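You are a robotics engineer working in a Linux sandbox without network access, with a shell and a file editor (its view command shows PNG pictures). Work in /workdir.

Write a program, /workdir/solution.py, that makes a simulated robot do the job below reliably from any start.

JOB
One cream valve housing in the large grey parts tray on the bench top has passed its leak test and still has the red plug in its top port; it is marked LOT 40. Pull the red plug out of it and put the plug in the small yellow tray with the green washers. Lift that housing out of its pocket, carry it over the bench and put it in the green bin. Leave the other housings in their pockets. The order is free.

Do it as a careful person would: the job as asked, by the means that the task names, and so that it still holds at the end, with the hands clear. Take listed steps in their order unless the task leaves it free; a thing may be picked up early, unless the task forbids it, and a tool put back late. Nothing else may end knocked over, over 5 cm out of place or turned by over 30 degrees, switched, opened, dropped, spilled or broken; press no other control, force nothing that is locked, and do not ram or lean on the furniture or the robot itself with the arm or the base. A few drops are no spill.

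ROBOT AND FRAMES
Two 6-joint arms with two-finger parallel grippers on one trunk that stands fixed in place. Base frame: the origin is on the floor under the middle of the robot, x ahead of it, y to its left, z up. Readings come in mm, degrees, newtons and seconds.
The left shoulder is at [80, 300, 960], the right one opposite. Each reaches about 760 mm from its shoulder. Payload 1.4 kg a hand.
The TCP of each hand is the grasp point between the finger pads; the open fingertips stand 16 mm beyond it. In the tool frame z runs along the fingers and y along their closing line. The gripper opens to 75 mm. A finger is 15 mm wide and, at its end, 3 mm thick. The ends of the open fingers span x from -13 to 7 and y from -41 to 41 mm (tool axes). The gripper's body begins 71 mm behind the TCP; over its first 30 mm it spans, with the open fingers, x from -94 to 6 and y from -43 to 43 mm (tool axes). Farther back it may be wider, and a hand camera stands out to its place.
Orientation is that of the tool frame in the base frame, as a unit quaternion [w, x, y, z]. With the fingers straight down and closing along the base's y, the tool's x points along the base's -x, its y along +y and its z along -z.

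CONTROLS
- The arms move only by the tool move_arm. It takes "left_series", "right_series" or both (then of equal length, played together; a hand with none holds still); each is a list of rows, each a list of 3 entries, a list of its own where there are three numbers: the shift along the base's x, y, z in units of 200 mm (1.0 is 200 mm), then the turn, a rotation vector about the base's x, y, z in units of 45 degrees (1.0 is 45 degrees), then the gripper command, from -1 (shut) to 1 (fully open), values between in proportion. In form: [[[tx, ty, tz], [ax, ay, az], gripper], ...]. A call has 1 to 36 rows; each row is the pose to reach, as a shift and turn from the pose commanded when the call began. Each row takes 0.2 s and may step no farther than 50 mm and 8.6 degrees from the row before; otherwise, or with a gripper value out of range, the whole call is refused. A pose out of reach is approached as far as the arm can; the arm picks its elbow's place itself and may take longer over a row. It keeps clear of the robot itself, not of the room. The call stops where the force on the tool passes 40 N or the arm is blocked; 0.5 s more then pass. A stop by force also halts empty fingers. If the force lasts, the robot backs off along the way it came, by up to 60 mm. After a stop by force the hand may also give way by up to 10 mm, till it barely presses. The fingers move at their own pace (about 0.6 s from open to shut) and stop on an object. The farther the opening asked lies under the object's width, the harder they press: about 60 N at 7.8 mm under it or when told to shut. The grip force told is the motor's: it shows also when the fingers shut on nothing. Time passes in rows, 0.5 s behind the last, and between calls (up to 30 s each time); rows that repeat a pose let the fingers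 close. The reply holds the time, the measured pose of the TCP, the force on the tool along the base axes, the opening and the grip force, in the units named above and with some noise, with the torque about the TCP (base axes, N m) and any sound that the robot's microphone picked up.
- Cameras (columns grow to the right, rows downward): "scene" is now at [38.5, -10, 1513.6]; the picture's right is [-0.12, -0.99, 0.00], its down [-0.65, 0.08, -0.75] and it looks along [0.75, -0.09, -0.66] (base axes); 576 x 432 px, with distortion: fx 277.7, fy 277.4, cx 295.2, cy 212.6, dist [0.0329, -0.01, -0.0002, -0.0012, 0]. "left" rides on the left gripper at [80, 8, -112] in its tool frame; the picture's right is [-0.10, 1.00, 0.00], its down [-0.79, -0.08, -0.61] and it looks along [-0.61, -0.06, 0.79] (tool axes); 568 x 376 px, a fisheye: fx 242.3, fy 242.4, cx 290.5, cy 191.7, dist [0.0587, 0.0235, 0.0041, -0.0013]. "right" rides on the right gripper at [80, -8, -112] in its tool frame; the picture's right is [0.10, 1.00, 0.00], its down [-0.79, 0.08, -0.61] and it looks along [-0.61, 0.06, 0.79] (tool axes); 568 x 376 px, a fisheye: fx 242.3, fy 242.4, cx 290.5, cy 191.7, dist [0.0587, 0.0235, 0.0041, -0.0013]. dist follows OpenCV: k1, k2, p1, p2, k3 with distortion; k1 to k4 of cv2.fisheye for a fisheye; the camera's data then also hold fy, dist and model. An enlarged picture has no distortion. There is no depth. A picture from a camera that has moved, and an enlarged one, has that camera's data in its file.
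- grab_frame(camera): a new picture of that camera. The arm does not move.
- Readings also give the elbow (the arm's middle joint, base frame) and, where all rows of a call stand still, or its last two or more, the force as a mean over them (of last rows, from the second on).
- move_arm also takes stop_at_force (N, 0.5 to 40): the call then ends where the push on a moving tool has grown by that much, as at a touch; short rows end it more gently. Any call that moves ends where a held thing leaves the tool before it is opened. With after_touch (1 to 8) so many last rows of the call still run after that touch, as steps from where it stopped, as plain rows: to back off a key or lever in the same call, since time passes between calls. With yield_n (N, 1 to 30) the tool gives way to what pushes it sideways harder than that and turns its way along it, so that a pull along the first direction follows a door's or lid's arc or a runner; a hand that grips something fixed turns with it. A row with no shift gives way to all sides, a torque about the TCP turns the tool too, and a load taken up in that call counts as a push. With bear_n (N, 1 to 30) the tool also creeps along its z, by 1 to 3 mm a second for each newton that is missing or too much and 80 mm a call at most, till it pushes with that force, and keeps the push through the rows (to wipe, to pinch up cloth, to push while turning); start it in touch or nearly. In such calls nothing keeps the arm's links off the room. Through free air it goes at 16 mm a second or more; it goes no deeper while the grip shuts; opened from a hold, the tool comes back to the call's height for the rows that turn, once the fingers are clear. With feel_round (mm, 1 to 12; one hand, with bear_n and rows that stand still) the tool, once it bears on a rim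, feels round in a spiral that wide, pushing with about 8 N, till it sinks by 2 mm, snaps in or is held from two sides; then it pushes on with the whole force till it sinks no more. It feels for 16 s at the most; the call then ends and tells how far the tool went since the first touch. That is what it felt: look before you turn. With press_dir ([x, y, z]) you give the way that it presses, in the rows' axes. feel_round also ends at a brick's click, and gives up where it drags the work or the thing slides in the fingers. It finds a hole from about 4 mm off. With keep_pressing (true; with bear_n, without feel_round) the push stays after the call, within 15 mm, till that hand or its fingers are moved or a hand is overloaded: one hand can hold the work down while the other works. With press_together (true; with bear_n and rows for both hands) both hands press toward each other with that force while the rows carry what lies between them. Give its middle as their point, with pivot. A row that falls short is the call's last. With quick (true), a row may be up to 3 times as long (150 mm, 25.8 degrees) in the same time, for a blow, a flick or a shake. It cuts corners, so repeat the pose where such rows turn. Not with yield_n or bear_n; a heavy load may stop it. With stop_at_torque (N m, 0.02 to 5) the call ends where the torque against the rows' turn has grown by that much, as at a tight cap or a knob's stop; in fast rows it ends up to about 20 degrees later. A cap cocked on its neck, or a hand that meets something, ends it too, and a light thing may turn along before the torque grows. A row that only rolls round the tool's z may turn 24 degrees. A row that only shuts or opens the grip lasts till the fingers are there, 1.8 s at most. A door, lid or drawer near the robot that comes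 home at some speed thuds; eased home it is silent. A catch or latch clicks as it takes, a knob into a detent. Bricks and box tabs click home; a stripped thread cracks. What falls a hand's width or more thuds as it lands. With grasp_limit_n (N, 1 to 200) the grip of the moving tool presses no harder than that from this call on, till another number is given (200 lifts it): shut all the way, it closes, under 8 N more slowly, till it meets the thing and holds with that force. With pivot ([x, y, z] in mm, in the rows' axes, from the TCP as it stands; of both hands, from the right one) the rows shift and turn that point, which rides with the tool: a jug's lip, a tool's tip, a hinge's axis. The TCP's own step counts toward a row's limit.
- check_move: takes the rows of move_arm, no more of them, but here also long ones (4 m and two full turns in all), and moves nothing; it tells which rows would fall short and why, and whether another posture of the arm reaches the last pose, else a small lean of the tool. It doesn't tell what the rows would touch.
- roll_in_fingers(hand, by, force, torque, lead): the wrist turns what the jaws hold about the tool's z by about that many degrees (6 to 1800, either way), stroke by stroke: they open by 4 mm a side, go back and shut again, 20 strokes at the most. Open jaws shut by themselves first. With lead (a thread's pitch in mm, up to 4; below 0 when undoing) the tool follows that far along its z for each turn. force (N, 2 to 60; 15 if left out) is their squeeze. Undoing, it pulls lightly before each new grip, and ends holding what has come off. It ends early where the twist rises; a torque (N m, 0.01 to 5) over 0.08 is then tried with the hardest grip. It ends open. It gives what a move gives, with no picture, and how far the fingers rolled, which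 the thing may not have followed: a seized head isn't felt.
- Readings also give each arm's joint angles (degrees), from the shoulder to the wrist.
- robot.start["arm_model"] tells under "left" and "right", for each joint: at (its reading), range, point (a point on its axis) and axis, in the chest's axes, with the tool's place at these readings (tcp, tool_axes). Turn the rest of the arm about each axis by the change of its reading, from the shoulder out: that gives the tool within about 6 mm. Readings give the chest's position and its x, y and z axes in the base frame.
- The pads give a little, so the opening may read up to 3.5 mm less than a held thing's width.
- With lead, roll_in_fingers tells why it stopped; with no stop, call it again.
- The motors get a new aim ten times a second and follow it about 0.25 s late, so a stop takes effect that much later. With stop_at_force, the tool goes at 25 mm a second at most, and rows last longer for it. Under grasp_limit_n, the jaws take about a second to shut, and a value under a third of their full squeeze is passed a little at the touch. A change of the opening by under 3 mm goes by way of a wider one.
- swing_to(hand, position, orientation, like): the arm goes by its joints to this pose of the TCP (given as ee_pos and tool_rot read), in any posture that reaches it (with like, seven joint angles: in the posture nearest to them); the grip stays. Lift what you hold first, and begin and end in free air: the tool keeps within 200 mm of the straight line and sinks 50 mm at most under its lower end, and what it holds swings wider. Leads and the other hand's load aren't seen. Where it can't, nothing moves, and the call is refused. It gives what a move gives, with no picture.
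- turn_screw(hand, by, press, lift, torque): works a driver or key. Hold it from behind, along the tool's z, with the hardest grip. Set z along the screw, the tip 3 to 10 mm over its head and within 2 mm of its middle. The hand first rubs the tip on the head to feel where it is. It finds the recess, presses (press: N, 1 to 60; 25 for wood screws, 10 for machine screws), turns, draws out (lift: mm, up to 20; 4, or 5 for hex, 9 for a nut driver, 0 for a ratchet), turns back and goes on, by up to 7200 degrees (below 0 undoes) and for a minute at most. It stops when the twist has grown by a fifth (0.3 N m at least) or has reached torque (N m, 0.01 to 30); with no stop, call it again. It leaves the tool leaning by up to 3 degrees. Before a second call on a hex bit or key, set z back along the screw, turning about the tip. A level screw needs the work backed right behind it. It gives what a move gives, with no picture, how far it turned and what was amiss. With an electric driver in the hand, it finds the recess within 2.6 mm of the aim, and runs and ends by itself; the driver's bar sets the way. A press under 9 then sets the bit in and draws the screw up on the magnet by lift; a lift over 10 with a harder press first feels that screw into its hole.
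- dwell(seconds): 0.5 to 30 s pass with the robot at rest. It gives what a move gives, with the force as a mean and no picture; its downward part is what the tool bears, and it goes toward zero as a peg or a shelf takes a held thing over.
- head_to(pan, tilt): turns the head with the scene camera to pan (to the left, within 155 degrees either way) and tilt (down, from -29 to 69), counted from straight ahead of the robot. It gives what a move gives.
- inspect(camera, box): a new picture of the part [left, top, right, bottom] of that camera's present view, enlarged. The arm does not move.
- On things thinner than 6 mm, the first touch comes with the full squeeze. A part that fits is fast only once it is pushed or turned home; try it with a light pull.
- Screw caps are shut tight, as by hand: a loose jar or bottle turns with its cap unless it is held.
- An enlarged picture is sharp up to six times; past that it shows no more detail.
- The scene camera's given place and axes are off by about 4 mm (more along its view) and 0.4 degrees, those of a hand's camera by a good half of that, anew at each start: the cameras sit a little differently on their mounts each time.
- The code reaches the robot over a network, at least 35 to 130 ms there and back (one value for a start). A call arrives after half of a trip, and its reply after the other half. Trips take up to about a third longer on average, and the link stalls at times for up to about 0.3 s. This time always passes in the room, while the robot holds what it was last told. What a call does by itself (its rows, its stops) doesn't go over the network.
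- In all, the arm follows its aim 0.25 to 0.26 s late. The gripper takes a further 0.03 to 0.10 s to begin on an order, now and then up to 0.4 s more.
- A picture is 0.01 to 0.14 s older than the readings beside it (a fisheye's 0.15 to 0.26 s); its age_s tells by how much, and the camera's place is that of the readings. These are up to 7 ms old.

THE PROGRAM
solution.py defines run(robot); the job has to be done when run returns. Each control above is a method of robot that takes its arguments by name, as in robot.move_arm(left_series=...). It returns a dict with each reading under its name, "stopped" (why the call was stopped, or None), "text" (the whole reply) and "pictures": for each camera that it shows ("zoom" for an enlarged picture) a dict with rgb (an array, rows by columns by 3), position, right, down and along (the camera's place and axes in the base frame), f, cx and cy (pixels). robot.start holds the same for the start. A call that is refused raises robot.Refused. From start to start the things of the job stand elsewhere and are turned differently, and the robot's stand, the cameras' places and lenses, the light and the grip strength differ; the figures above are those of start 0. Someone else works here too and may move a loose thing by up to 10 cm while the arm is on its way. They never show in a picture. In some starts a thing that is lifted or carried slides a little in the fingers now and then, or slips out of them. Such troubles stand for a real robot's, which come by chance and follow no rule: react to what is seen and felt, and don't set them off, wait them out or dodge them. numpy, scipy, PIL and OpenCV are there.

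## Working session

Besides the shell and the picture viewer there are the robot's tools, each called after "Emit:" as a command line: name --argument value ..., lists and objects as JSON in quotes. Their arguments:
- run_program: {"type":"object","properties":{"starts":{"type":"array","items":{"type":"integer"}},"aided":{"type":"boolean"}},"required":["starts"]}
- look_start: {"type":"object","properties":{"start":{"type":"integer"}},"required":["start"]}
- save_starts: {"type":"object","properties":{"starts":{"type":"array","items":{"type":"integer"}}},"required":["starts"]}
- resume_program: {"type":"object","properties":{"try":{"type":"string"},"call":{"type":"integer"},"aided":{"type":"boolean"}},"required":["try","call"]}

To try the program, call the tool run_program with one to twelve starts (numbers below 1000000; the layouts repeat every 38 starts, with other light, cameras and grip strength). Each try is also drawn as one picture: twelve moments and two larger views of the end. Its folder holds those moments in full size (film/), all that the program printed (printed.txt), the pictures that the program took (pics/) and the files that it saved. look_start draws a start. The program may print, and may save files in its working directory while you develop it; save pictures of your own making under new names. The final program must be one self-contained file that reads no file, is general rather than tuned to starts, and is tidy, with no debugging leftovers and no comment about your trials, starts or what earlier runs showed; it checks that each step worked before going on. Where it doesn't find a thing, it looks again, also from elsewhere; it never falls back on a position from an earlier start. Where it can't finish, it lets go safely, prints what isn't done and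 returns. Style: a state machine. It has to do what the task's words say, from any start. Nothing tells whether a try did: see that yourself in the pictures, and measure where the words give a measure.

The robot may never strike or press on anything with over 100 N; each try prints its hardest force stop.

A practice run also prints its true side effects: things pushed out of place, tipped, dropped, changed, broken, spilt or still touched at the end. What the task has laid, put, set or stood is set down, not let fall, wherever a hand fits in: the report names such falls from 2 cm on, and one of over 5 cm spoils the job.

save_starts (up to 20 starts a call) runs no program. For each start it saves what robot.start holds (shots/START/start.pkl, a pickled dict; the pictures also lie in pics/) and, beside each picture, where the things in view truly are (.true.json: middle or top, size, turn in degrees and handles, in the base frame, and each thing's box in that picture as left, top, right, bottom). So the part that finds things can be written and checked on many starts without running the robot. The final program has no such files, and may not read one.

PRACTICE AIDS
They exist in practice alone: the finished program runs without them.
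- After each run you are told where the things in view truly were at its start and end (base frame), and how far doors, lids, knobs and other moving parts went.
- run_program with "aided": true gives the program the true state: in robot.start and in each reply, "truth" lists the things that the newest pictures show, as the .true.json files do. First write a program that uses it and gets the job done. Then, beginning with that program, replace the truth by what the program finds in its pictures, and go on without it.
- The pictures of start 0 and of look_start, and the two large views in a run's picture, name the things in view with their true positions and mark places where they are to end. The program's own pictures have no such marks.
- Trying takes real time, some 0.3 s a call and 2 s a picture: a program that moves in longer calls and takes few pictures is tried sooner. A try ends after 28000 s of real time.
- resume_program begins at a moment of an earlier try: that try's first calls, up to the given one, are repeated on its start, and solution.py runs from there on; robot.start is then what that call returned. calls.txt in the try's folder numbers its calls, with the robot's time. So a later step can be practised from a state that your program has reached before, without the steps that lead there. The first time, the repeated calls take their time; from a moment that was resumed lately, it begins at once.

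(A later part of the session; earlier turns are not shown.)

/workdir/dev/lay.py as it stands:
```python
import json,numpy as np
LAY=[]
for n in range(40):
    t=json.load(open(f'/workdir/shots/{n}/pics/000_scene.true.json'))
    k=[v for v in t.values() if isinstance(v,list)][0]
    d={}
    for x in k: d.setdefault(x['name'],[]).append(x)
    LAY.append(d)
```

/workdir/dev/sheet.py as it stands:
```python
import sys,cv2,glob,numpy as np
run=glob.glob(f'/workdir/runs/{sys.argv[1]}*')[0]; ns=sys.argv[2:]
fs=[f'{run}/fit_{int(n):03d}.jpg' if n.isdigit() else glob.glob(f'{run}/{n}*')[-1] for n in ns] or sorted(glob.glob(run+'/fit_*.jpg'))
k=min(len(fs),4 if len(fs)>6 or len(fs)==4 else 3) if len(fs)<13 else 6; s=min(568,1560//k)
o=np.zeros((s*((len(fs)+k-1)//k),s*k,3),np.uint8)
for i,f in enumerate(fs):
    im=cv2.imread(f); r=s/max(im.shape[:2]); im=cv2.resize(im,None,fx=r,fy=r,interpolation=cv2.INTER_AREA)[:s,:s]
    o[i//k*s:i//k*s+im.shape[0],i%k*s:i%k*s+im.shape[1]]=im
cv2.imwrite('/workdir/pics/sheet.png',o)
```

```bash
cd /workdir && cat src/10_geometry.py src/20_shapes.py src/30_vision.py
```

```text
"""Unplug the passed valve housing, put its plug in the yellow tray and the housing in the green bin.

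The left hand lifts the housing by its tube. The right hand pulls the plug, sets it down in the
tray, takes the housing over and sets it down in the bin. Things are located by fitting their
outlines to the pictures. The arms are soft and their readings are off by centimetres, so every
approach is steered by the hand's own camera. Lengths are in mm, angles in degrees, and poses
are 4x4 matrices, often a stack of them.
"""
import itertools
from collections import Counter, namedtuple
from contextlib import suppress
from functools import lru_cache

import cv2
import numpy as np
from scipy.spatial import ConvexHull
from scipy.spatial.transform import Rotation

X, Y, Z = np.eye(3)


# ------------------------------------------------------------------ poses

def shift(by):
    by = np.asarray(by, float)
    pose = np.tile(np.eye(4), by.shape[:-1] + (1, 1))
    pose[..., :3, 3] = by
    return pose


def spin(vector):
    """The turn given by a rotation vector."""
    vector = np.asarray(vector, float)
    pose = shift(0 * vector)
    turns = Rotation.from_rotvec(vector.reshape(-1, 3), degrees=True).as_matrix()
    pose[..., :3, :3] = turns.reshape(vector.shape + (3,))
    return pose


def turn(axis, angle):
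    return spin(np.multiply.outer(angle, axis))


def aim(heading, lean):
    """A tool whose fingers lean from straight down toward a heading."""
    return turn(Z, heading) @ turn(Y, 180 - np.asarray(lean))


def back(distance):
    """A tool this far back along its fingers."""
    return shift(np.multiply.outer(distance, -Z))


def place(pose):
    return pose[..., :3, 3]


def attitude(pose):
    return shift(-place(pose)) @ pose


def apply(pose, points):
    points = np.asarray(points, float)
    offset = place(pose) if points.ndim == 1 else place(pose)[..., None, :]
    return points @ np.swapaxes(pose[..., :3, :3], -1, -2) + offset


def inverse(pose):
    return np.linalg.inv(pose)


def step_between(start, end):
    """Shift and rotation vector, along the base axes, that lead from one pose to another."""
    turns = end[..., :3, :3] @ np.swapaxes(start[..., :3, :3], -1, -2)
    vector = Rotation.from_matrix(turns.reshape(-1, 3, 3)).as_rotvec(degrees=True)
    return np.concatenate([place(end) - place(start), vector.reshape(turns.shape[:-1])], -1)


def stepped(pose, step):
    step = np.asarray(step, float)
    return shift(place(pose) + step[..., :3]) @ spin(step[..., 3:]) @ attitude(pose)


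def blend(start, end, share):
    return stepped(start, np.multiply.outer(share, step_between(start, end)))


def norm(vectors):
    return np.linalg.norm(vectors, axis=-1)


def unit(vectors):
    return vectors / np.maximum(norm(vectors), 1e-9)[..., None]


def dot(a, b):
    return (a * b).sum(-1)


def ramp(value, zero, one):
    return np.clip((value - zero) / (one - zero), 0, 1)


def tilt_of(pose):
    return np.degrees(np.arccos(np.clip(pose[..., 2, 2], -1, 1)))


# ------------------------------------------------------------------ shapes

class Solid:
    """A union of convex pieces, each given by its corner points."""

    def __init__(self, pieces):
        self.pieces = pieces
        self.corners = np.vstack(pieces)
        self.planes, self.faces, edges = [], [], []
        for piece in pieces:
            hull = ConvexHull(piece)
            normals = hull.equations[:, :3]
            self.planes.append(np.unique(hull.equations.round(5), axis=0))
            self.faces += list(piece[hull.simplices])
            for face, (triangle, neighbours) in enumerate(zip(hull.simplices, hull.neighbors)):
                for corner, other in enumerate(neighbours):
                    if other > face and normals[face] @ normals[other] < 1 - 1e-8:
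                        ends = piece[np.delete(triangle, corner)]
                        edges.append([*ends, normals[face], normals[other]])
        self.edges = np.array(edges)

    @lru_cache(maxsize=None)
    def skin(self, spacing=16):
        """Points spread over the surface."""
        spread = [self.corners]
        for face in self.faces:
            count = int(norm(face - np.roll(face, 1, 0)).max() / spacing * 1.5) + 1
            shares = [(i, j, count - i - j) for i in range(count + 1) for j in range(count + 1 - i)]
            spread.append(np.array(shares) @ face / count)
        points = np.vstack(spread)
        points = points[self.gap(points) > -1]
        return points[np.unique((points / spacing).round(), axis=0, return_index=True)[1]]

    def gap(self, points):
        """How far each point is outside, at least."""
        return np.min([(p[:, :3] @ points.T + p[:, 3:]).max(0) for p in self.planes], axis=0)

    def bottom(self, poses):
        return apply(poses, self.corners)[..., 2].min(-1)

    def depth(self, eye, rays):
        """Where each ray from the eye first meets the solid, in lengths of that ray."""
        first = np.full(len(rays), np.inf)
        for planes in self.planes:
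            slope = rays @ planes[:, :3].T
            slope[np.abs(slope) < 1e-12] = 1e-12
            cross = -(planes[:, :3] @ eye + planes[:, 3]) / slope
            enter = np.where(slope < 0, cross, 0).max(1)
            leave = np.where(slope > 0, cross, np.inf).min(1)
            first = np.where(enter < leave, np.minimum(first, enter), first)
        return first

    def outline(self, eye, spacing):
        """Points on the outline as seen from the eye, with their outward normals."""
        a, b, one, other = self.edges.transpose(1, 0, 2)
        rim = (dot(eye - a, one) > 0) != (dot(eye - a, other) > 0)
        a, b, outward = a[rim], b[rim], (one + other)[rim]
        normals = np.cross(b - a, a - eye)
        counts = np.maximum(np.round(norm(normals) / norm((a + b) / 2 - eye) / spacing), 1).astype(int)
        normals = unit(normals) * np.sign(dot(normals, outward))[:, None]
        edge = np.repeat(np.arange(len(counts)), counts)
        along = (np.arange(len(edge)) - (np.cumsum(counts) - counts)[edge] + .5) / counts[edge]
        points, normals = a[edge] + (b - a)[edge] * along[:, None], normals[edge]
        free = np.isinf(self.depth(eye, points + .3 * normals - eye))
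        return points[free], normals[free]


def box(xs, ys, zs):
    return np.array(list(itertools.product(xs, ys, zs)), float)


def span(half):
    return -half, half


def chamfered(xs, ys, zs, cut):
    return np.vstack([box((xs[0] + cut, xs[1] - cut), ys, zs), box(xs, (ys[0] + cut, ys[1] - cut), zs)])


def lathe(axis, centre, rings, sides=16):
    """A round piece about a coordinate axis, from (place along it, radius) pairs."""
    angles = np.arange(sides) * 2 * np.pi / sides
    circle = np.c_[np.cos(angles), np.sin(angles)]
    return np.vstack([np.insert(circle * radius + centre, axis, at, axis=1) for at, radius in rings])


def tapered(piece, half_top, height, inset):
    """A piece of a container whose walls stand farther in at the bottom."""
    scale = 1 - (1 - piece[:, 2:] / height) * inset / np.array(half_top)
    return np.c_[piece[:, :2] * scale, piece[:, 2]]


# The housing's frame lies in its middle, with the tube toward -x and the plug toward +z.
HOUSING_TOP = [
    chamfered((-70, 47.4), span(26.2), (-37.5, -18), 4.2),
    chamfered((-22.2, 47.4), span(22.7), (-19, 15.2), 2.4),
    box((46.4, 74), span(17.8), (-38, 15.2)),
    box((45.9, 73.9), span(13.7), (14.2, 39.5)),
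    np.vstack([box((10.4, 46.9), span(16.4), (14.2, 28.1)), box((13.4, 46.9), span(13.4), [31.1])]),
    lathe(2, (-5.1, 0), [(14.2, 13.9), (28.6, 13.9)]),
    lathe(0, (0, 17.9), [(-74, 18), (-37.2, 18), (-18.2, 12)]),
    lathe(1, (45.4, 42.5), [(7, 8.7), (10, 8.7)], 10),
    box((-57.7, -21.2), span(23.4), (9.5, 12.5))]
HOUSING_FOOT = [
    box((46.4, 74), span(17.8), (-41.4, -37)),
    np.vstack([box((-16.6, 46.3), span(25.9), [-36.5]), box((4.6, 46.3), span(25.9), [-51.5])])]
POCKETED = Solid(HOUSING_TOP)
HOUSING = Solid(HOUSING_TOP + HOUSING_FOOT)
POCKET_HEIGHT, PARTS_TRAY_HEIGHT = 60, 22

# The plug's frame lies in its middle, with the tab toward +z and flat across x.
PLUG_SEAT = shift([-5.1, 0, 33])
PLUG_HEAD = [lathe(2, (0, 0), [(-4.4, 14.4), (-2.5, 14.4)], 24), box(span(1.5), span(9.8), (-3, 12.5))]
PLUG = Solid(PLUG_HEAD + [lathe(2, (0, 0), [(-12.5, 9), (-4, 10)])])
SEATED_PLUG = Solid([apply(PLUG_SEAT, piece) for piece in PLUG_HEAD])

# The containers' frames lie on the bench under their middles; the bin's low front is toward -y.
BIN_HALF, BIN_HEIGHT, BIN_FLOOR = (75.5, 117.5), 125, 4
BIN_SIDES = [box((side * 72.5, side * 75.5), span(115), (0, BIN_HEIGHT)) for side in (1, -1)]
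BIN_BACK = box(span(73), (114.5, 117.5), (0, BIN_HEIGHT))
BIN_LEDGE = box(span(70), (104, 115), (108, 116))
BIN, BIN_WALLS, BIN_BLOCK = (Solid([tapered(piece, BIN_HALF, BIN_HEIGHT, 3.5) for piece in pieces]) for pieces in (
    [*BIN_SIDES, BIN_BACK, box(span(73), span(115), (0, BIN_FLOOR)), box(span(73), (-117.5, -114.5), (0, 70)),
     *(box((side * 66.5, side * 73.5), (-117.5, -114), (0, BIN_HEIGHT)) for side in (1, -1))],
    [*BIN_SIDES, *(piece * [1, end, 1] for piece in (BIN_BACK, BIN_LEDGE) for end in (1, -1))],
    [box(*map(span, BIN_HALF), (0, BIN_HEIGHT))]))
TRAY_HALF, TRAY_HEIGHT, WASHER_TOP = (57, 45.4), 24, 10
TRAY_BLOCK = Solid([tapered(chamfered(span(57), span(45.4), (0, TRAY_HEIGHT), 4), TRAY_HALF, TRAY_HEIGHT, 4)])
TRAY = Solid([*(box((side * 53, side * 57), span(45.4), (0, TRAY_HEIGHT)) for side in (1, -1)),
              *(box(span(57), (side * 41.4, side * 45.4), (0, TRAY_HEIGHT)) for side in (1, -1))])

BENCH_HEIGHT = 900
BENCH = Solid([box(span(2000), span(2000), (-500, 0))])


@lru_cache(maxsize=None)
def finger_pieces(opening):
    blade = [(7, 16, 3), (-13, 16, 3), (-87, -51, 22), (7, -51, 22)]
    return [piece * [1, side, 1] for side in (1, -1) for piece in (
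        np.array([(x, opening / 2 + k * thick, z) for x, z, thick in blade for k in (0, 1)]),
        box((-100, 7), (opening / 2, opening / 2 + 29), (-70, -51)))]


@lru_cache(maxsize=None)
def hand_solid(side, opening):
    """The gripper with its wrist and camera, in the tool frame."""
    lens = 8 if side == 'left' else -8
    return Solid(finger_pieces(opening) + [
        box((-98, 6), span(45), (-101, -59)),
        lathe(2, (-43, 0), [(-101, 33), (-200, 33)], 8),
        box((-135, -43), span(36), (-215, -135)),
        box((-85, -5), span(42), (-280, -200)),
        np.vstack([box((-20, -10), span(7), (-142, -128)), box((85, 95), (lens - 7, lens + 7), (-129, -115))]),
        box((76, 106), (lens - 13, lens + 13), (-138, -106))])


# ------------------------------------------------------------------ vision

SHOULDER = (80, 300)


class Camera:
    """A camera's lens and pose."""

    def __init__(self, picture):
        self.pose = shift(picture['position'])
        axes = np.transpose([picture['right'], picture['down'], picture['along']])
        self.pose[:3, :3] = Rotation.from_matrix(axes).as_matrix()
        self.focal = np.array([picture['f'], picture.get('fy', picture['f'])], float)
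        self.centre = np.array([picture['cx'], picture['cy']], float)
        self.fisheye = picture.get('model') == 'fisheye'
        self.dist = np.array(picture.get('dist', [0] * 5), float)
        self.size = np.array(picture['rgb'].shape[1::-1])

    def project(self, points):
        x, y, z = np.moveaxis(apply(inverse(self.pose), points), -1, 0)
        if self.fisheye:
            radius = np.maximum(np.hypot(x, y), 1e-9)
            angle = np.minimum(np.arctan2(radius, z), 1.7)
            gain = angle * np.polyval([*self.dist[::-1], 1], angle ** 2) / radius
            u, v = x * gain, y * gain
        else:
            k1, k2, p1, p2, k3 = self.dist
            x, y = np.array([x, y]) / np.maximum(z, 5)
            square = np.minimum(x * x + y * y, 2.5)
            gain = np.polyval([k3, k2, k1, 1], square)
            u = x * gain + 2 * p1 * x * y + p2 * (square + 2 * x * x)
            v = y * gain + 2 * p2 * x * y + p1 * (square + 2 * y * y)
        return np.stack([u, v], -1) * self.focal + self.centre

    def rays(self, pixels):
        matrix = np.array([[self.focal[0], 0, self.centre[0]], [0, self.focal[1], self.centre[1]], [0, 0, 1]])
        undistort = cv2.fisheye.undistortPoints if self.fisheye else cv2.undistortPoints
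        flat = undistort(np.array(pixels, float).reshape(-1, 1, 2), matrix, self.dist).reshape(-1, 2)
        return unit(np.c_[flat, np.ones(len(flat))]) @ self.pose[:3, :3].T

    def at_height(self, pixels, height):
        """The points at this height that the pixels show."""
        rays = self.rays(pixels)
        return place(self.pose) + rays * ((height - self.pose[2, 3]) / np.minimum(rays[:, 2], -1e-3))[:, None]

    def silhouette(self, pose, solid, scale=1.):
        mask = np.zeros(np.round(self.size[::-1] * scale).astype(int), np.uint8)
        for piece in solid.pieces:
            pixels = np.clip((self.project(apply(pose, piece)) + .5) * scale, -1e4, 1e4)
            cv2.fillConvexPoly(mask, cv2.convexHull(pixels.astype(np.int32)), 1)
        return mask


def white_of(rgb):
    """The colour that grey things have in this picture."""
    pixels = rgb[::3, ::3].reshape(-1, 3).astype(float)
    pixels = pixels[(pixels.min(1) > 50) & (pixels.max(1) < 245)]
    tints, white = pixels / pixels.mean(1)[:, None], np.ones(3)
    for tolerance in (.15, .08, .05):
        near = np.abs(tints - white).max(1) < tolerance
        if near.any():
            white = np.median(tints[near], axis=0)
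    return white


class View(Camera):
    """A picture as maps from 0 to 1 of the colours of the job, and of what the robot hides."""

    def __init__(self, name, picture, white):
        super().__init__(picture)
        self.name = name
        image = cv2.GaussianBlur(picture['rgb'].astype(np.float32), (0, 0), .7)
        r, g, b = np.moveaxis(np.minimum(image / white, 255 / white.max()), -1, 0).astype(np.float32)
        top = np.maximum.reduce([r, g, b]) + 8
        warm, redder = (np.minimum(r, g) - b) / top, (r - g) / top
        self.maps = {
            'red': ramp(redder, .2, .5) * ramp(warm, .25, .15),
            'green': ramp((g - np.maximum(r, b)) / top, .03, .15),
            'yellow': ramp(warm, .3, .5) * ramp(redder, -.02, .05) * ramp(redder, .35, .28),
            'yellowish': ramp(warm, .06, .26) * ramp(redder, .35, .28),
            'cream': ramp(warm, .02, .1) * ramp(warm, .5, .4) * ramp(abs(redder), .16, .1) * ramp(top, 45, 65),
            'dark': ramp(top, 95, 75) * ramp(1 - (np.minimum.reduce([r, g, b]) + 8) / top, .3, .2),
            'hidden': np.zeros_like(r)}

    def hide(self, pose, solid):
        self.maps['hidden'] = np.maximum(self.maps['hidden'], self.silhouette(pose, solid))

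    def unknown(self, part):
        """Where something else may stand in front of this part."""
        return np.maximum.reduce([self.maps[name] for name in ('hidden', 'dark', *part.covers)])

    def mask(self, colour):
        return ((self.maps[colour] > .5) & (self.maps['hidden'] < .5)).astype(np.uint8)

    def area(self, pixel_count, point):
        """The area that so many pixels cover at the distance of a point."""
        return pixel_count * (norm(point - place(self.pose)) / self.focal[0]) ** 2

    def blobs(self, colour, height, least, most=np.inf, reach=760):
        """Patches of a colour within reach of a shoulder, largest first, as points at a height."""
        count, labels, stats, middles = cv2.connectedComponentsWithStats(self.mask(colour))
        if count < 2:
            return []
        middles = self.at_height(middles[1:], height)
        areas = self.area(stats[1:, cv2.CC_STAT_AREA], middles)
        near = norm(abs(middles[:, :2]) - SHOULDER) < reach
        useful = (areas > least) & (areas < most) & near & (middles[:, 0] > 200)
        return [self.at_height(np.argwhere(labels == i + 1)[:, ::-1], height)
                for i in np.argsort(-areas) if useful[i]]

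    def shows_inside(self, pose, block, colour, least):
        """Whether a patch of a colour lies in the mouth of a container and does not jut out of it."""
        rim = block.corners[block.corners[:, 2] == block.corners[:, 2].max()]
        mouth = self.silhouette(pose, Solid([np.vstack([rim, rim - Z]) * [.94, .94, 1]]))
        whole = self.silhouette(pose, Solid([block.corners + 12 * unit(block.corners)]))
        count, labels = cv2.connectedComponents(self.mask(colour))
        sizes, inside, within = (np.bincount(labels[part > 0], minlength=count)[1:] for part in (labels, mouth, whole))
        return bool(((self.area(inside, place(pose)) > least) & (within > .9 * sizes)).any())


Part = namedtuple('Part', 'solid colour edge_colour spacing covers weight')
Thing = namedtuple('Thing', 'name solid parts least_quality')
Sighting = namedtuple('Sighting', 'pose quality')


def housing_thing(solid, plugged):
    parts = [Part(solid, 'cream', 'cream', 2, ['red'], 1)]
    return Thing('housing', solid, parts + [Part(SEATED_PLUG, 'red', 'red', .7, [], 3)] * plugged, .5)


POCKETED_HOUSING = housing_thing(POCKETED, True)
PLUGGED_HOUSING = housing_thing(HOUSING, True)
ANY_HOUSING = housing_thing(HOUSING, False)
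RED_PLUG = Thing('plug', PLUG, [Part(PLUG, 'red', 'red', .6, [], 1)], .55)
YELLOW_TRAY = Thing('tray', TRAY, [Part(TRAY_BLOCK, 'yellow', 'yellowish', 2, ['red', 'green'], 1)], .7)
GREEN_BIN = Thing('bin', BIN, [Part(BIN, 'green', 'green', 4, ['red', 'cream'], 1)], .75)


def match(view, thing, guesses, slack, standing):
    """Slide each guess across the picture to where its silhouette covers the colour best."""
    middle = thing.solid.corners.mean(0)
    distance = norm(apply(guesses[0], middle) - place(view.pose))
    per_mm = view.focal[0] / distance
    scale = min(1., 90 / (per_mm * norm(np.ptp(thing.solid.corners, axis=0))))
    margin = int(slack * per_mm * scale) + 1
    size = tuple(int(n) for n in np.round(view.size * scale))
    evidence = [np.pad(cv2.resize((2 * view.maps[part.colour] - 1) * (1 - view.unknown(part)), size,
                                  interpolation=cv2.INTER_AREA), margin) for part in thing.parts]
    results = []
    for guess in guesses:
        masks = [view.silhouette(guess, part.solid, scale) for part in thing.parts]
        rims = [cv2.dilate(mask, np.ones((9, 9))) for mask in masks]
        x, y, width, height = cv2.boundingRect(np.maximum.reduce(rims))
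        if not width:
            continue
        score = sum(part.weight * cv2.matchTemplate(
            field[y:y + height + 2 * margin, x:x + width + 2 * margin],
            (2 * mask.astype(np.float32) - rim)[y:y + height, x:x + width], cv2.TM_CCORR)
            for part, field, mask, rim in zip(thing.parts, evidence, masks, rims))
        _, best, _, at = cv2.minMaxLoc(score)
        old = apply(guess, middle)
        pixel = view.project(old) + (np.array(at) - margin) / scale
        new = view.at_height(pixel, old[2]) if standing else \
            place(view.pose) + view.rays(pixel) * norm(old - place(view.pose))
        results.append((best, shift(new[0] - old) @ guess))
    return [pose for _, pose in sorted(results, key=lambda result: -result[0])]


def profiles(field, pixels, normals, length, border):
    """Samples of a map along each normal, as windows of seven pixels."""
    steps = np.arange(-length - 3, length + 4)
    u, v = np.moveaxis(pixels[:, None] + normals[:, None] * steps[:, None], -1, 0).astype(np.float32)
    samples = cv2.remap(field, u, v, cv2.INTER_LINEAR, borderValue=border)
    return np.lib.stride_tricks.sliding_window_view(samples, 7, axis=1)


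def measure(view, thing, part, pose, reach):
    """Outline points and normals in the thing's frame; for each, how far out the colour ends,
    how clear that edge is, and whether nothing may stand in front of it."""
    eye = apply(inverse(pose), place(view.pose))
    points, normals = part.solid.outline(eye, part.spacing)
    if part is not thing.parts[0]:
        free = thing.solid.depth(eye, points + .7 * normals - eye) > 1
        points, normals = points[free], normals[free]
    if not len(points):
        return points, normals, np.zeros(0), np.zeros(0), np.zeros(0, bool)
    pixels = view.project(apply(pose, points))
    outward = (view.project(apply(pose, points + .2 * normals)) - pixels) / .2
    length = int(np.clip(reach * np.median(norm(outward)), 3, 150))
    colour, hidden, unknown = (profiles(field, pixels, unit(outward), length, border) for field, border in (
        (view.maps[part.edge_colour], 0), (view.maps['hidden'], 1), (view.unknown(part), 1)))

    steps, rows = np.arange(-length, length + 1), np.arange(len(points))
    drops = colour[..., :3].mean(-1) - colour[..., 4:].mean(-1)
    best = np.argmax(drops * (1 - .5 * (steps / length) ** 2), axis=1)
    window = colour[rows, best]
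    high, low = window[:, :3].max(1)[:, None], window[:, 4:].min(1)[:, None]
    offsets = steps[best] - 3.5 + ramp(window, low, np.maximum(high, low + .1)).sum(1)
    offsets /= np.maximum(norm(outward), 1e-3)
    doubtful = (hidden[rows, best].max(1) > .5) | ((unknown[rows, best].max(1) > .5) & (offsets < -1.5))
    clearness = ramp(drops[rows, best], .25, .6) * ~doubtful
    return points, normals, offsets, clearness, unknown[:, length].max(1) < .5


def fit(view, thing, expected, spread):
    """Refine a pose by its outline. Spread is the doubt about the expected pose, along the thing's axes."""
    pose, stiffness = expected, 1 / np.asarray(spread, float) ** 2
    for reach in (10, 7, 5, 4, 3, 2, 2):
        found = [measure(view, thing, part, pose, reach) for part in thing.parts]
        points, normals, offsets, clearness, visible = (np.concatenate(column) for column in zip(*found))
        slopes = np.c_[normals, np.radians(np.cross(points, normals))]
        drift, step, noise = step_between(inverse(pose) @ expected, np.eye(4)), np.zeros(6), max(reach / 4, .5)
        for _ in range(4):
            trust = clearness / (1 + ((offsets - slopes @ step) / noise) ** 2) / (3 * noise) ** 2
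            step = np.linalg.solve(slopes.T @ (slopes * trust[:, None]) + np.diag(stiffness),
                                   slopes.T @ (trust * offsets) - stiffness * drift)
        pose = pose @ stepped(np.eye(4), step)
    agreeing = (clearness > .3) & (abs(offsets - slopes @ step) < 2)
    return Sighting(pose, agreeing.sum() / max((visible | agreeing).sum(), .4 * len(visible), 1))


def locate(view, thing, guesses, slack, spread, standing=False, tries=3, loyalty=0):
    """The pose of a thing near any of the guesses, or None. Loyalty is the quality that
    a sighting has to gain for each degree that it is turned from the first guess."""
    guesses = np.reshape(guesses, (-1, 4, 4))
    starts = match(view, thing, guesses, slack, standing)[:tries]
    sightings = [fit(view, thing, start, spread) for start in starts]
    sightings = [s for s in sightings if s.quality > thing.least_quality]
    if sightings:
        return max(sightings, key=lambda s: s.quality - loyalty * norm(step_between(guesses[0], s.pose)[3:])).pose
```

```bash
cd /workdir && cat src/40_planning.py; ls runs | tail -12; grep -v TEXT runs/024_start8/trace.txt | tail -45 | cut -c1-170
```

```text
# ------------------------------------------------------------------ planning

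RANDOM = np.random.default_rng(0)


class Linkage:
    """An arm with a base yaw, three parallel pitch joints and two wrist axes that meet."""

    def __init__(self, model, chest):
        used = norm(np.array(model['axis'], float)) > .5
        self.home = np.array(model['at'], float)[used]
        self.limits = np.array(model['range'], float)[used]
        self.axes = unit(np.array(model['axis'], float)[used])
        self.points = np.array(model['point'], float)[used] + chest
        self.tool = shift(np.add(model['tcp'], chest))
        self.tool[:3, :3] = Rotation.from_matrix(np.transpose(model['tool_axes'])).as_matrix()

        square = np.r_[self.home[:4], self.limits[4].mean(), self.home[5]]
        links = np.array(self.links(square))
        self.axes = np.einsum('nij,nj->ni', links[:, :3, :3], self.axes)
        self.points = np.array([apply(link, point) for link, point in zip(links, self.points)])
        self.home, self.tool = square, links[-1] @ self.tool
        self.wrist = self.points[5] + self.axes[5] * ((self.points[4] - self.points[5]) @ self.axes[5])

    def links(self, joints):
        moves = (shift(point) @ turn(axis, joints[..., i] - self.home[i]) @ shift(-point)
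                 for i, (axis, point) in enumerate(zip(self.axes, self.points)))
        return list(itertools.accumulate(moves, np.matmul))

    def pose(self, joints):
        return self.links(joints)[-1] @ self.tool

    def joints(self, poses):
        """Joint angles for tool poses, and how much room they leave to the limits (about mm)."""
        def level(v):
            return (v - self.points[0]) @ (X + 1j * Y)

        def upright(v):
            return v @ (Z + 1j * np.cross(self.axes[1], Z))

        move = poses @ inverse(self.tool)
        yaw = np.angle(level(apply(move, self.wrist)) / level(self.wrist), deg=True)
        move = shift(self.points[0]) @ turn(Z, -yaw) @ shift(-self.points[0]) @ move
        basis = np.array([self.axes[3], self.axes[4], np.cross(self.axes[3], self.axes[4])])
        turns = Rotation.from_matrix((basis @ move[..., :3, :3] @ basis.T).reshape(-1, 3, 3))
        pitch, swing, roll = turns.as_euler('XYZ', degrees=True).T.reshape((3,) + yaw.shape)

        upper, fore = upright(np.diff(self.points[1:4], axis=0))
        reach = upright(apply(move, self.wrist) - self.points[1])
        reach = reach - upright(self.wrist - self.points[3]) * np.exp(1j * np.radians(pitch))
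        bend = np.arccos(np.clip((abs(reach) ** 2 - abs(upper) ** 2 - abs(fore) ** 2)
                                 / (2 * abs(upper * fore)), -1, 1)) - np.angle(fore / upper)
        shoulder, elbow = np.angle(reach / (upper + fore * np.exp(1j * bend)), deg=True), np.degrees(bend)
        joints = self.home + np.stack([yaw * self.axes[0, 2], shoulder, elbow, pitch - shoulder - elbow,
                                       swing, roll * (basis[2] @ self.axes[5])], -1)
        middle, half = self.limits.mean(1), np.ptp(self.limits, axis=1) / 2
        joints = (joints - middle + 180) % 360 - 180 + middle
        room = 2.5 * (half - abs(joints - middle)).min(-1)
        return joints, np.minimum(room, abs(upper) + abs(fore) - abs(reach))


def across(hand, poses):
    """The level axis about which a hand at these poses leans farther away from its shoulder."""
    return np.cross(unit((place(poses) - hand.linkage.points[0]) * (X + Y)), Z)


def clearance(poses, points, obstacles, cap=60):
    """For each pose, the least gap between the points that ride on it and the (pose, solid) obstacles."""
    cloud = apply(poses.reshape(-1, 4, 4), points).reshape(-1, 3).T.astype(np.float32, order='C')
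    gaps = np.full(cloud.shape[1], float(cap))
    for pose, solid in obstacles:
        corners = apply(pose, solid.corners)
        near = np.flatnonzero(cloud[2] < corners[:, 2].max() + cap)
        low, high = corners.min(0)[:, None] - cap, corners.max(0)[:, None] + cap
        near = near[((cloud[:, near] > low) & (cloud[:, near] < high)).all(0)]
        gaps[near] = np.minimum(gaps[near], solid.gap(apply(inverse(pose), cloud[:, near].T)))
    return gaps.reshape(poses.shape[:-2] + (-1,)).min(-1)


def search(rough, fine, bounds, rounds=7, count=140):
    """The parameters within bounds that score best; the cheap score picks those worth the dear one."""
    low, high = np.array(bounds, float).T
    trials = RANDOM.uniform(low, high, (60 * count, len(low)))
    best, scores = trials[:0], np.zeros(0)
    for stage in range(rounds):
        trials = trials[np.argsort(-rough(trials), kind='stable')[:count * (1 if stage else 3)]]
        best, scores = np.vstack([best, trials]), np.r_[scores, fine(trials)]
        order = np.argsort(-scores)[:count // 8]
        best, scores = best[order], scores[order]
        scatter = (high - low) * .1 * .7 ** stage * RANDOM.normal(size=(2 * count, len(low)))
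        trials = np.clip(RANDOM.choice(best, 2 * count) + scatter, low, high)
    return best[0], scores[0]


Grasp = namedtuple('Grasp', 'pose opening widths')
TUBE = Grasp(shift([-54, 0, 17]) @ aim(0, 68), 75, (30, 48))
STEEP_TUBE = Grasp(shift([-56, 0, 20]) @ aim(0, 30), 70, (30, 48))
TOWER = Grasp(shift([59, 0, 33]) @ aim(180, 30), 64, (22, 50))
TABS = [Grasp(PLUG_SEAT @ turn(Z, side) @ shift([0, 2, -.5]) @ aim(90, lean) @ shift([-7, 0, -16]), 20, (1.5, 6))
        for lean in (50, 25) for side in (0, 180)]

# Where a thing that lies anyhow can be held: across the site's y, up to slide away along its x.
Site = namedtuple('Site', 'pose opening widths slide round')
SITES = {
    'housing': [Site(shift([-57, 0, 18]), 64, (30, 48), 7, True),
                Site(shift([60, 0, 3]) @ turn(Y, 90), 64, (22, 50), 28, False),
                *(Site(shift([-50, side, -28]) @ turn(X, 90), 38, (12, 32), 12, False) for side in span(17))],
    'plug': [Site(shift([0, 0, -3.5]) @ turn(Y, 90), 50, (15, 33), 0, True),
             Site(turn(X, 90), 50, (15, 33), 0, False)]}

Plan = namedtuple('Plan', 'quality hand grasp stations')


def rate_approach(hand, opening, paths, obstacles):
    """How well a hand reaches and clears paths that run from afar to a grasp and then up."""
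    solid = hand.solid(opening)
    tips, body = solid.skin(5), solid.skin(26)
    tips, body = tips[tips[:, 2] > -25], body[body[:, 2] < -25]
    entry = np.array([paths[1], blend(paths[1], paths[2], .6), paths[2]])
    return np.min([hand.room(paths).min(0) / 3, clearance(entry, tips, obstacles, 9).min(0),
                   clearance(paths[:3], body, obstacles, 20).min(0) / 2], axis=0)


def plan_site(hand, site, pose, obstacles, partners):
    """The best way for a hand onto one site of a thing. It leaves room for one of the partners, if there
    are any: places that the other hand will need. They and the stations are in the thing's frame."""
    def grasps(x, askew):
        slide, roll, yaw, pitch, flip, shallow = x[:, :6].T
        return site.pose @ shift(np.outer(slide, X)) @ turn(X, roll * (site.round or askew)) \
            @ turn(Z, yaw * askew) @ turn(Y, pitch) @ turn(Z, 180 * flip.round()) @ back(shallow)

    def paths(x):
        grasp = pose @ grasps(x, True)
        far = stepped(grasp @ back(45), np.c_[np.zeros((len(x), 3)), across(hand, grasp) * x[:, 6:]]) @ back(60)
        return np.array([far, grasp @ back(45), grasp, shift(Z * 45) @ grasp])

    def cost(x):
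        return (abs(x[:, 1]) * (not site.round) + abs(x[:, 2])) / 10 + x[:, 5] / 5 + x[:, 6] / 30

    def rough(x):
        path = paths(x)
        return np.minimum(hand.room(path).min(0) / 3, 9) - cost(x) / 2 - 20 * ramp(tilt_of(path[2]), 115, 85)

    def fine(x):
        rooms = [clearance(grasps(x, False), hand.solid(site.widths[1]).skin(16), [partner], 20) for partner in partners]
        rating = rate_approach(hand, site.opening, paths(x), obstacles)
        return np.minimum(rating, np.max(rooms or [20], axis=0) / 2 + 4) - cost(x)

    bounds = [span(site.slide), span(180 if site.round else 30), span(30), span(180), (0, 1), (0, 12), (0, 35)]
    best, quality = search(rough, fine, bounds, count=100)
    grasp = Grasp(grasps(best[None], False)[0], site.opening, site.widths)
    return Plan(quality, hand, grasp, inverse(pose) @ paths(best[None])[:3, 0])


def plan_holding(holder, region, obstacles, cost, strains=(np.eye(4),), helper=None, stations=()):
    """A pose in a region for a held thing, within reach also when strained and clear all round,
    where a helping hand reaches its stations as well. Returns the pose and its quality."""
    grip = inverse(holder.held)
    skin = apply(grip, holder.skin(26))

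    def poses(x):
        return shift(x[:, :3]) @ attitude(aim(x[:, 3], x[:, 4]) @ turn(Z, x[:, 5]) @ holder.held)

    def rough(x, gaps=()):
        pose = poses(x)
        rooms = [holder.room(pose @ strain @ grip) for strain in strains] + [helper.room(pose @ s) for s in stations]
        return np.minimum(np.min([*rooms, *gaps], axis=0), 50) - cost(pose)

    def fine(x):
        pose = poses(x)
        return rough(x, [clearance(pose, skin, obstacles), clearance(pose @ strains[-1], skin, obstacles) + 20,
                         *(clearance(pose @ s, helper.solid(40).skin(26), obstacles) for s in stations[:2])])

    best, quality = search(rough, fine, [*region, span(110), (10, 120), span(120)], rounds=9, count=120)
    return poses(best[None])[0], quality


def plan_descent(hand, container, target, obstacles):
    """Hand poses, in the container's frame, from above it down to where the load touches its floor.
    Returns them and their quality."""
    grip, load = inverse(hand.held), hand.load.solid
    obstacles = [(target, container.walls), *obstacles]
    skin, bare = hand.skin(16), hand.solid().skin(26)

    def paths(x, shares):
        lie = turn(Z, x[:, 2]) @ turn(Y, x[:, 3]) @ turn(X, x[:, 4] + x[:, 8])
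        low = target @ shift(np.c_[x[:, :2], container.floor - load.bottom(lie)]) @ lie @ grip
        rise = np.c_[x[:, 5:7], np.full(len(x), container.entry), across(hand, low) * x[:, 7:8]]
        return stepped(low, np.multiply.outer(shares, rise))

    def cost(x):
        top = paths(x, 1.)
        sight = apply(inverse(top @ hand.mount), apply(target, Z * container.height))
        aside = np.maximum(np.degrees(np.arctan2(abs(sight[:, :2]), sight[:, 2:])) - (40, 24), 0)
        return abs(x[:, 3:5]).sum(1) / 16 + norm(x[:, :2]) / 25 + norm(x[:, 5:8]) / 80 + aside.sum(1) / 4 \
            + 4 * (x[:, 8] != 0) + norm(step_between(hand.pose, top)[:, 3:]) / 60

    def rough(x):
        return np.minimum(hand.room(paths(x, [1, 0])).min(0), 30) - cost(x)

    def fine(x):
        poses = paths(x, [1, .75, .5, .25, 0])
        gaps = np.minimum(clearance(poses, skin, obstacles, 30), clearance(poses, bare, [(target, BENCH)], 30))
        return np.minimum(hand.room(poses), gaps).min(0) - cost(x)

    plans = []
    for side in (0, 90, -90, 180):
        if tilt_of(turn(X, side) @ grip) > 100 - container.tilt and not any(quality > 8 for _, quality in plans):
            plans += [search(rough, fine, [*map(span, container.leeway), headings, *[span(container.tilt)] * 2,
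                                           span(100), span(100), (-10, 40), (side, side)], rounds=9, count=100)
                      for headings in container.headings]
    if not plans:
        return None, -np.inf
    best, quality = max(plans, key=lambda plan: plan[1])
    return inverse(target) @ paths(best[None], [1, .65, .3, 0])[:, 0], quality
023_start28
023_start29
023_start30
023_start31
023_start32
023_start33
024_start0
024_start1
024_start34
024_start35
024_start7
024_start8
336  290.9 STATE recover
336  290.9 STATE survey
338  290.9   see scene tray OK [484,25,913][118,0,0] [0.72, 0.72, 0.73, 0.73] 0.73 d [-35, -8, 13, 0, 0, 118] ([484.0, 26.0, 912.0], -62.0, 0)
340  290.9   see scene bin OK [555,-245,910][159,0,0] [1.0, 0.82, 1.0, 0.82] 1.0 d [-17, 18, 10, 1, 0, 159] ([551.0, -245.0, 962.0], 159.0, 0)
342  290.9   stowed? housing False
343  290.9   see scene housing FAIL [436,-715,948][3,-3,135] [0.58, 0.26, 0.34, 0.47] 0.58 d [6, -3, -3, 135, 2, 4]
344  290.9   see scene housing FAIL [586,10,956][7,4,-93] [0.35, 0.57, 0.33, 0.29] 0.57 d [45, -5, 5, -93, -3, 9] ([606.0, 12.0, 933.0], 7.0, 92)
345  290.9   see scene housing FAIL [313,706,953][88,3,177] [0.26, 0.19, 0.12, 0.3] 0.3 d [-21, 11, 1, 127, 122, 0]
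345  290.9   loose? housing None
348  295.7   stowed? housing False
349  295.7   see scene housing FAIL [589,12,952][7,3,-92] [0.65, 0.61, 0.29, 0.35] 0.65 d [43, -3, 0, -92, -4, 8] ([606.0, 12.0, 933.0], 7.0, 92)
350  295.7   see scene housing FAIL [304,653,941][93,-87,-5] [0.33, 0.3, 0.26, 0.24] 0.37 d [-17, -21, -10, 66, -68, 70]
350  295.7   loose? housing None
353  299.1   stowed? housing False
354  299.1   see scene housing FAIL [579,7,954][8,-3,-93] [0.36, 0.32, 0.5, 0.48] 0.5 d [34, -6, 3, -92, -9, 3] ([606.0, 12.0, 933.0], 7.0, 92)
355  299.1   see scene housing FAIL [479,-767,992][89,50,179] [0.7, 0.39, 0.35, 0.39] 0.7 d [-20, -22, 41, 98, 97, -44]
356  299.1   see scene housing FAIL [418,-634,1014][128,-43,-177] [0.14, 0.08, 0.31, 0.1] 0.31 d [6, -28, 62, -60, -125, -21]
356  299.1   loose? housing None
359  302.9   stowed? housing False
360  302.9   see scene housing FAIL [434,-701,983][74,-49,9] [0.33, 0.3, 0.3, 0.19] 0.57 d [8, 0, 32, 39, -36, 73]
361  302.9   see scene housing FAIL [586,10,956][7,4,-93] [0.58, 0.46, 0.33, 0.37] 0.58 d [39, -4, 5, -93, -3, 9] ([606.0, 12.0, 933.0], 7.0, 92)
362  302.9   see scene housing FAIL [312,702,946][83,6,-179] [0.25, 0.32, 0.23, 0.32] 0.35 d [-20, 4, -6, 132, 117, -8]
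362  302.9   loose? housing None
365  306.9   stowed? housing False
366  306.9   see scene housing FAIL [577,10,956][8,-4,-93] [0.39, 0.49, 0.37, 0.39] 0.49 d [38, -5, 5, -93, -9, 3] ([606.0, 12.0, 933.0], 7.0, 92)
367  306.9   see scene housing FAIL [470,-748,932][180,1,-136] [0.49, 0.63, 0.63, 0.35] 0.63 d [-31, -10, -19, 0, 166, -68]
368  306.9   see scene housing FAIL [303,657,958][-82,88,-160] [0.21, 0.03, 0.17, 0.15] 0.3 d [-23, -4, 7, -62, 76, 59]
368  306.9   loose? housing None
369  311.9   travel left [370,160,1120][165,35,180] [0, 0, 2, 0, -1, 0]
373  314.1   stowed? housing False
375  315.2   see left housing FAIL [541,19,957][-153,2,-138] [0.28, 0.18, 0.35, 0.44] 0.44 d [7, 0, 6, -36, 154, -58] ([606.0, 12.0, 933.0], 7.0, 92)
377  317.1   see left housing FAIL [401,-576,979][115,1,177] [0.36, 0.24, 0.29, 0.35] 0.38 d [23, -2, 28, 95, 149, 3]
379  319.1   see left housing FAIL [305,-249,914][152,-11,-85] [0.13, 0.16, 0.08, 0.1] 0.24 d [-14, 4, -38, -14, -105, 109]
379  319.1   loose? housing None
380  322.5   travel left [290,490,1130][-165,50,-180] [1, 1, 0, 0, 1, 1]
381  324.7   travel right [370,-200,1120][-170,35,-180] [1, 0, 2, 0, -1, 1]
385  326.9   stowed? housing False
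387  328.1   see right housing FAIL [536,-18,944][163,-1,140] [0.41, 0.4, 0.2, 0.3] 0.5 d [5, -5, -7, 25, 162, 60] ([606.0, 12.0, 933.0], 7.0, 92)
387  328.1   loose? housing None
388  331.0   travel right [290,-490,1130][165,50,180] [0, -1, 0, 0, 1, -1]
391  332.2   stowed? plug True
391  332.2 STATE pick_housing
391  332.2 SETBACK in pick_housing the housing is nowhere to be seen
391  332.2 STATE give_up
391  332.2 STATE report
```

```bash
cd /workdir && ls runs/024_start8 | head -20; python3 dev/sheet.py 024_start8 344 349 354 366 375 387
```

```text
calls.txt
film
film.png
fit_007.jpg
fit_007.pkl
fit_009.jpg
fit_009.pkl
fit_011.jpg
fit_011.pkl
fit_015.jpg
fit_015.pkl
fit_019.jpg
fit_019.pkl
fit_025.jpg
fit_025.pkl
fit_027.jpg
fit_027.pkl
fit_032.jpg
fit_032.pkl
fit_037.jpg
```

View /workdir/pics/sheet.png

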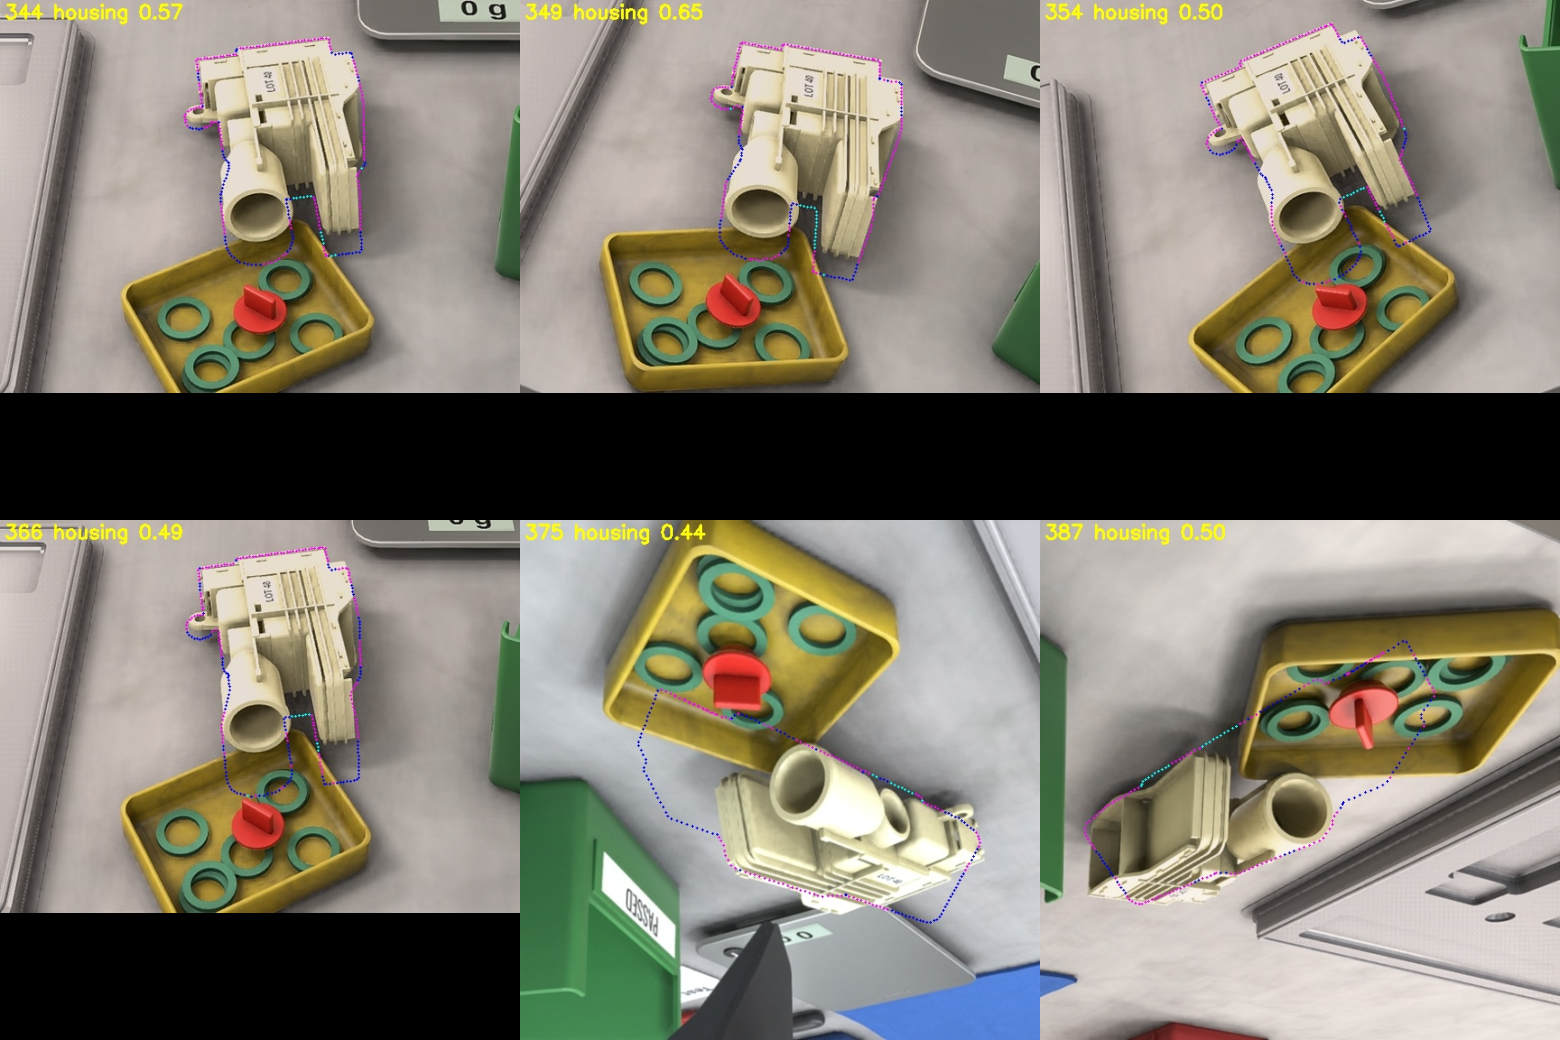

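```bash
cd /workdir && cat dev/q4.py | head -30; cat dev/p0.py; grep -v TEXT runs/024_start34/trace.txt | grep -n -A32 DROP | cut -c1-170
```

```text
exec(open('/workdir/dev/p0.py').read())
import sys
def load(run,n):
    d=pickle.load(open(f'/workdir/runs/{run}/fit_{n:03d}.pkl','rb'))
    v=View(d['cam'],d['picture'],d['white']); v.maps['hidden']=d['hidden'].astype(np.float32)
    th=POCKETED_HOUSING if d['pocket'] else {('housing',2):PLUGGED_HOUSING,('housing',1):ANY_HOUSING,('plug',1):RED_PLUG,('tray',1):YELLOW_TRAY,('bin',1):GREEN_BIN}[d['name'],d['parts']]
    return d,v,th
def P(T):
    R = Rotation.from_matrix(T[:3, :3]).as_euler('ZYX', degrees=True)
    return f'{place(T).round().astype(int).tolist()}{R.round().astype(int).tolist()}'.replace(' ', '')
if __name__=='__main__':
  for run,ns in (('019_start3',(15,18,23)),('019_start2',(15,19)),('019_start4',(15,22,26)),('019_start6',(20,24,52,56))):
    for n in ns:
        d,v,th=load(run,n)
        g=np.reshape(d['guesses'],(-1,4,4))[0]
        out=[]
        for p in (-16,-8,0,8,16):
            s=match(v,th,[g@turn(Y,p)],45,False)[0]
            f=fit(v,th,s,(15,15,15,6,8,6)); out.append(f'{P(f.pose)} {f.quality:.2f}')
        print(run,n,*out)
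import pickle,time,glob
for f in ('10_geometry','20_shapes','30_vision','40_planning'): exec(open(f'/workdir/src/{f}.py').read())
exec(open('/workdir/dev/lay.py').read())
np.set_printoptions(precision=1,suppress=True,linewidth=160)
def start(n): return pickle.load(open(f'/workdir/shots/{n}/start.pkl','rb'))
def arms(s): return {h:Linkage(s['arm_model'][h],s['chest position']) for h in ('left','right')}
def truth(n,name,z=None):
    t=LAY[n][name][0]; return shift(t['centre'][:2]+[z if z is not None else t['centre'][2]])@turn(Z,t['yaw'])
def picture(n):
    d=json.load(open(n+'.json')); d['rgb']=cv2.imread(n+'.png')[:,:,::-1].copy(); return d
def grid(ims,n,path):
    h=max(i.shape[0] for i in ims);w=max(i.shape[1] for i in ims)
    o=np.zeros((h*((len(ims)+n-1)//n),w*n,3),np.uint8)
    for k,i in enumerate(ims): o[k//n*h:k//n*h+i.shape[0],k%n*w:k%n*w+i.shape[1]]=i if i.ndim==3 else i[...,None]
    cv2.imwrite(path,o[:,:,::-1])
def overlay(rgb,view,thing,pose):
    im=rgb.copy()
    for part in thing.parts:
        P,N,d,w,vis=measure(view,thing,part,pose,2)
        for a,ww,v in zip(view.project(apply(pose,P)),w,vis):
            cv2.circle(im,tuple(int(k) for k in np.clip(np.round(a),-999,9999)),1,(255,0,255) if ww>.3 else (0,255,255) if not v else (0,0,255),-1)
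    return im
def paint(v):
    cols=dict(red=(255,0,0),green=(0,255,0),yellow=(255,200,0),cream=(255,255,255),dark=(0,0,120),hidden=(0,80,80))
    return np.clip(sum(v.maps[k][...,None]*np.array(c) for k,c in cols.items()),0,255).astype(np.uint8)
33: 66   60.7    DROP ['stow_plug', 'right', 'before', 1] [464,109,1195][-39,8,19]
34- 68   60.7 SETBACK in call the plug slipped out of the right hand
35- 68   60.7 STATE recover
36- 69   67.0 STATE survey
37- 70   70.8   travel right [290,-490,1130][165,50,180] [2, -6, 2, 0, 0, 0]
38- 72   70.8   see scene tray OK [498,-32,904][140,0,0] [0.96, 0.96, 0.96, 0.96] 0.96 d [-30, -7, 4, 0, 0, 140] ([506.0, -33.0, 912.0], -39.0, 0)
39- 74   70.8   see scene bin OK [518,-247,894][61,0,1] [0.91, 0.85, 0.91, 0.91] 0.91 d [19, -8, -6, 1, 0, 61] ([516.0, -248.0, 962.0], 61.0, 0)
40- 76   70.8   stowed? plug False
41- 77   70.8   see scene plug FAIL [524,247,925][45,-2,-5] [0.48, 0.48, 0.49, 0.49] 0.69 d [-12, -7, -9, -3, -4, 45] ([529.0, 249.0, 922.0], 3.0, 90)
42- 77   70.8   loose? plug None
43- 80   73.3   stowed? plug False
44- 81   73.3   see scene plug FAIL [522,247,926][45,1,-3] [0.53, 0.53, 0.48, 0.48] 0.61 d [-11, -5, -9, -3, 0, 45] ([529.0, 249.0, 922.0], 3.0, 90)
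45- 81   73.3   loose? plug None
46- 84   75.6   stowed? plug False
47- 85   75.6   see scene plug FAIL [528,249,924][47,-4,-4] [0.52, 0.52, 0.54, 0.54] 0.66 d [-10, -6, -11, -2, -5, 47] ([529.0, 249.0, 922.0], 3.0, 90)
48- 85   75.6   loose? plug None
49- 88   77.7   stowed? plug False
50- 89   77.7   see scene plug FAIL [526,246,923][69,-7,-8] [0.46, 0.46, 0.47, 0.47] 0.6 d [-12, -6, -12, -2, -11, 69] ([529.0, 249.0, 922.0], 3.0, 90)
51- 89   77.7   loose? plug None
52- 92   79.7   stowed? plug False
53- 93   79.7   see scene plug FAIL [524,247,926][59,-5,-4] [0.51, 0.51, 0.57, 0.57] 0.68 d [-13, -8, -9, -2, -7, 59] ([529.0, 249.0, 922.0], 3.0, 90)
54- 93   79.7   loose? plug None
55- 94   82.6   travel right [370,-200,1120][-170,35,-180] [-5, 2, 0, 0, 0, 0]
56- 98   84.8   stowed? plug False
57-100   85.9   see right plug FAIL [501,234,922][149,-1,0] [0.49, 0.49, 0.47, 0.47] 0.49 d [-4, -2, -13, 2, -1, 149] ([529.0, 249.0, 922.0], 3.0, 90)
58-100   85.9   loose? plug None
59-101   89.0   travel right [290,-490,1130][165,50,180] [3, 2, 2, 0, 1, -1]
60-101   89.0 STATE hand_over
61-103   90.0   see left housing OK [516,210,1043][-34,12,28] [0.64, 0.46, 0.38, 0.3] 0.64 d [0, 0, 0, 0, 0, 0] ([518.0, 208.0, 1029.0], -36.0, 31)
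62-103   90.0   held left [-55,1,19][179,68,-180] 37.4
63-104   92.0   travel left [441,178,1060][75,34,126] [1, 4, -5, 0, 2, 0]
64-104   92.0   meet right 45.5 [59,0,33][0,30,180]
65-105   96.6   travel right [492,2,1081][-29,35,-126] [-5, -2, -4, 0, 0, 0]
```

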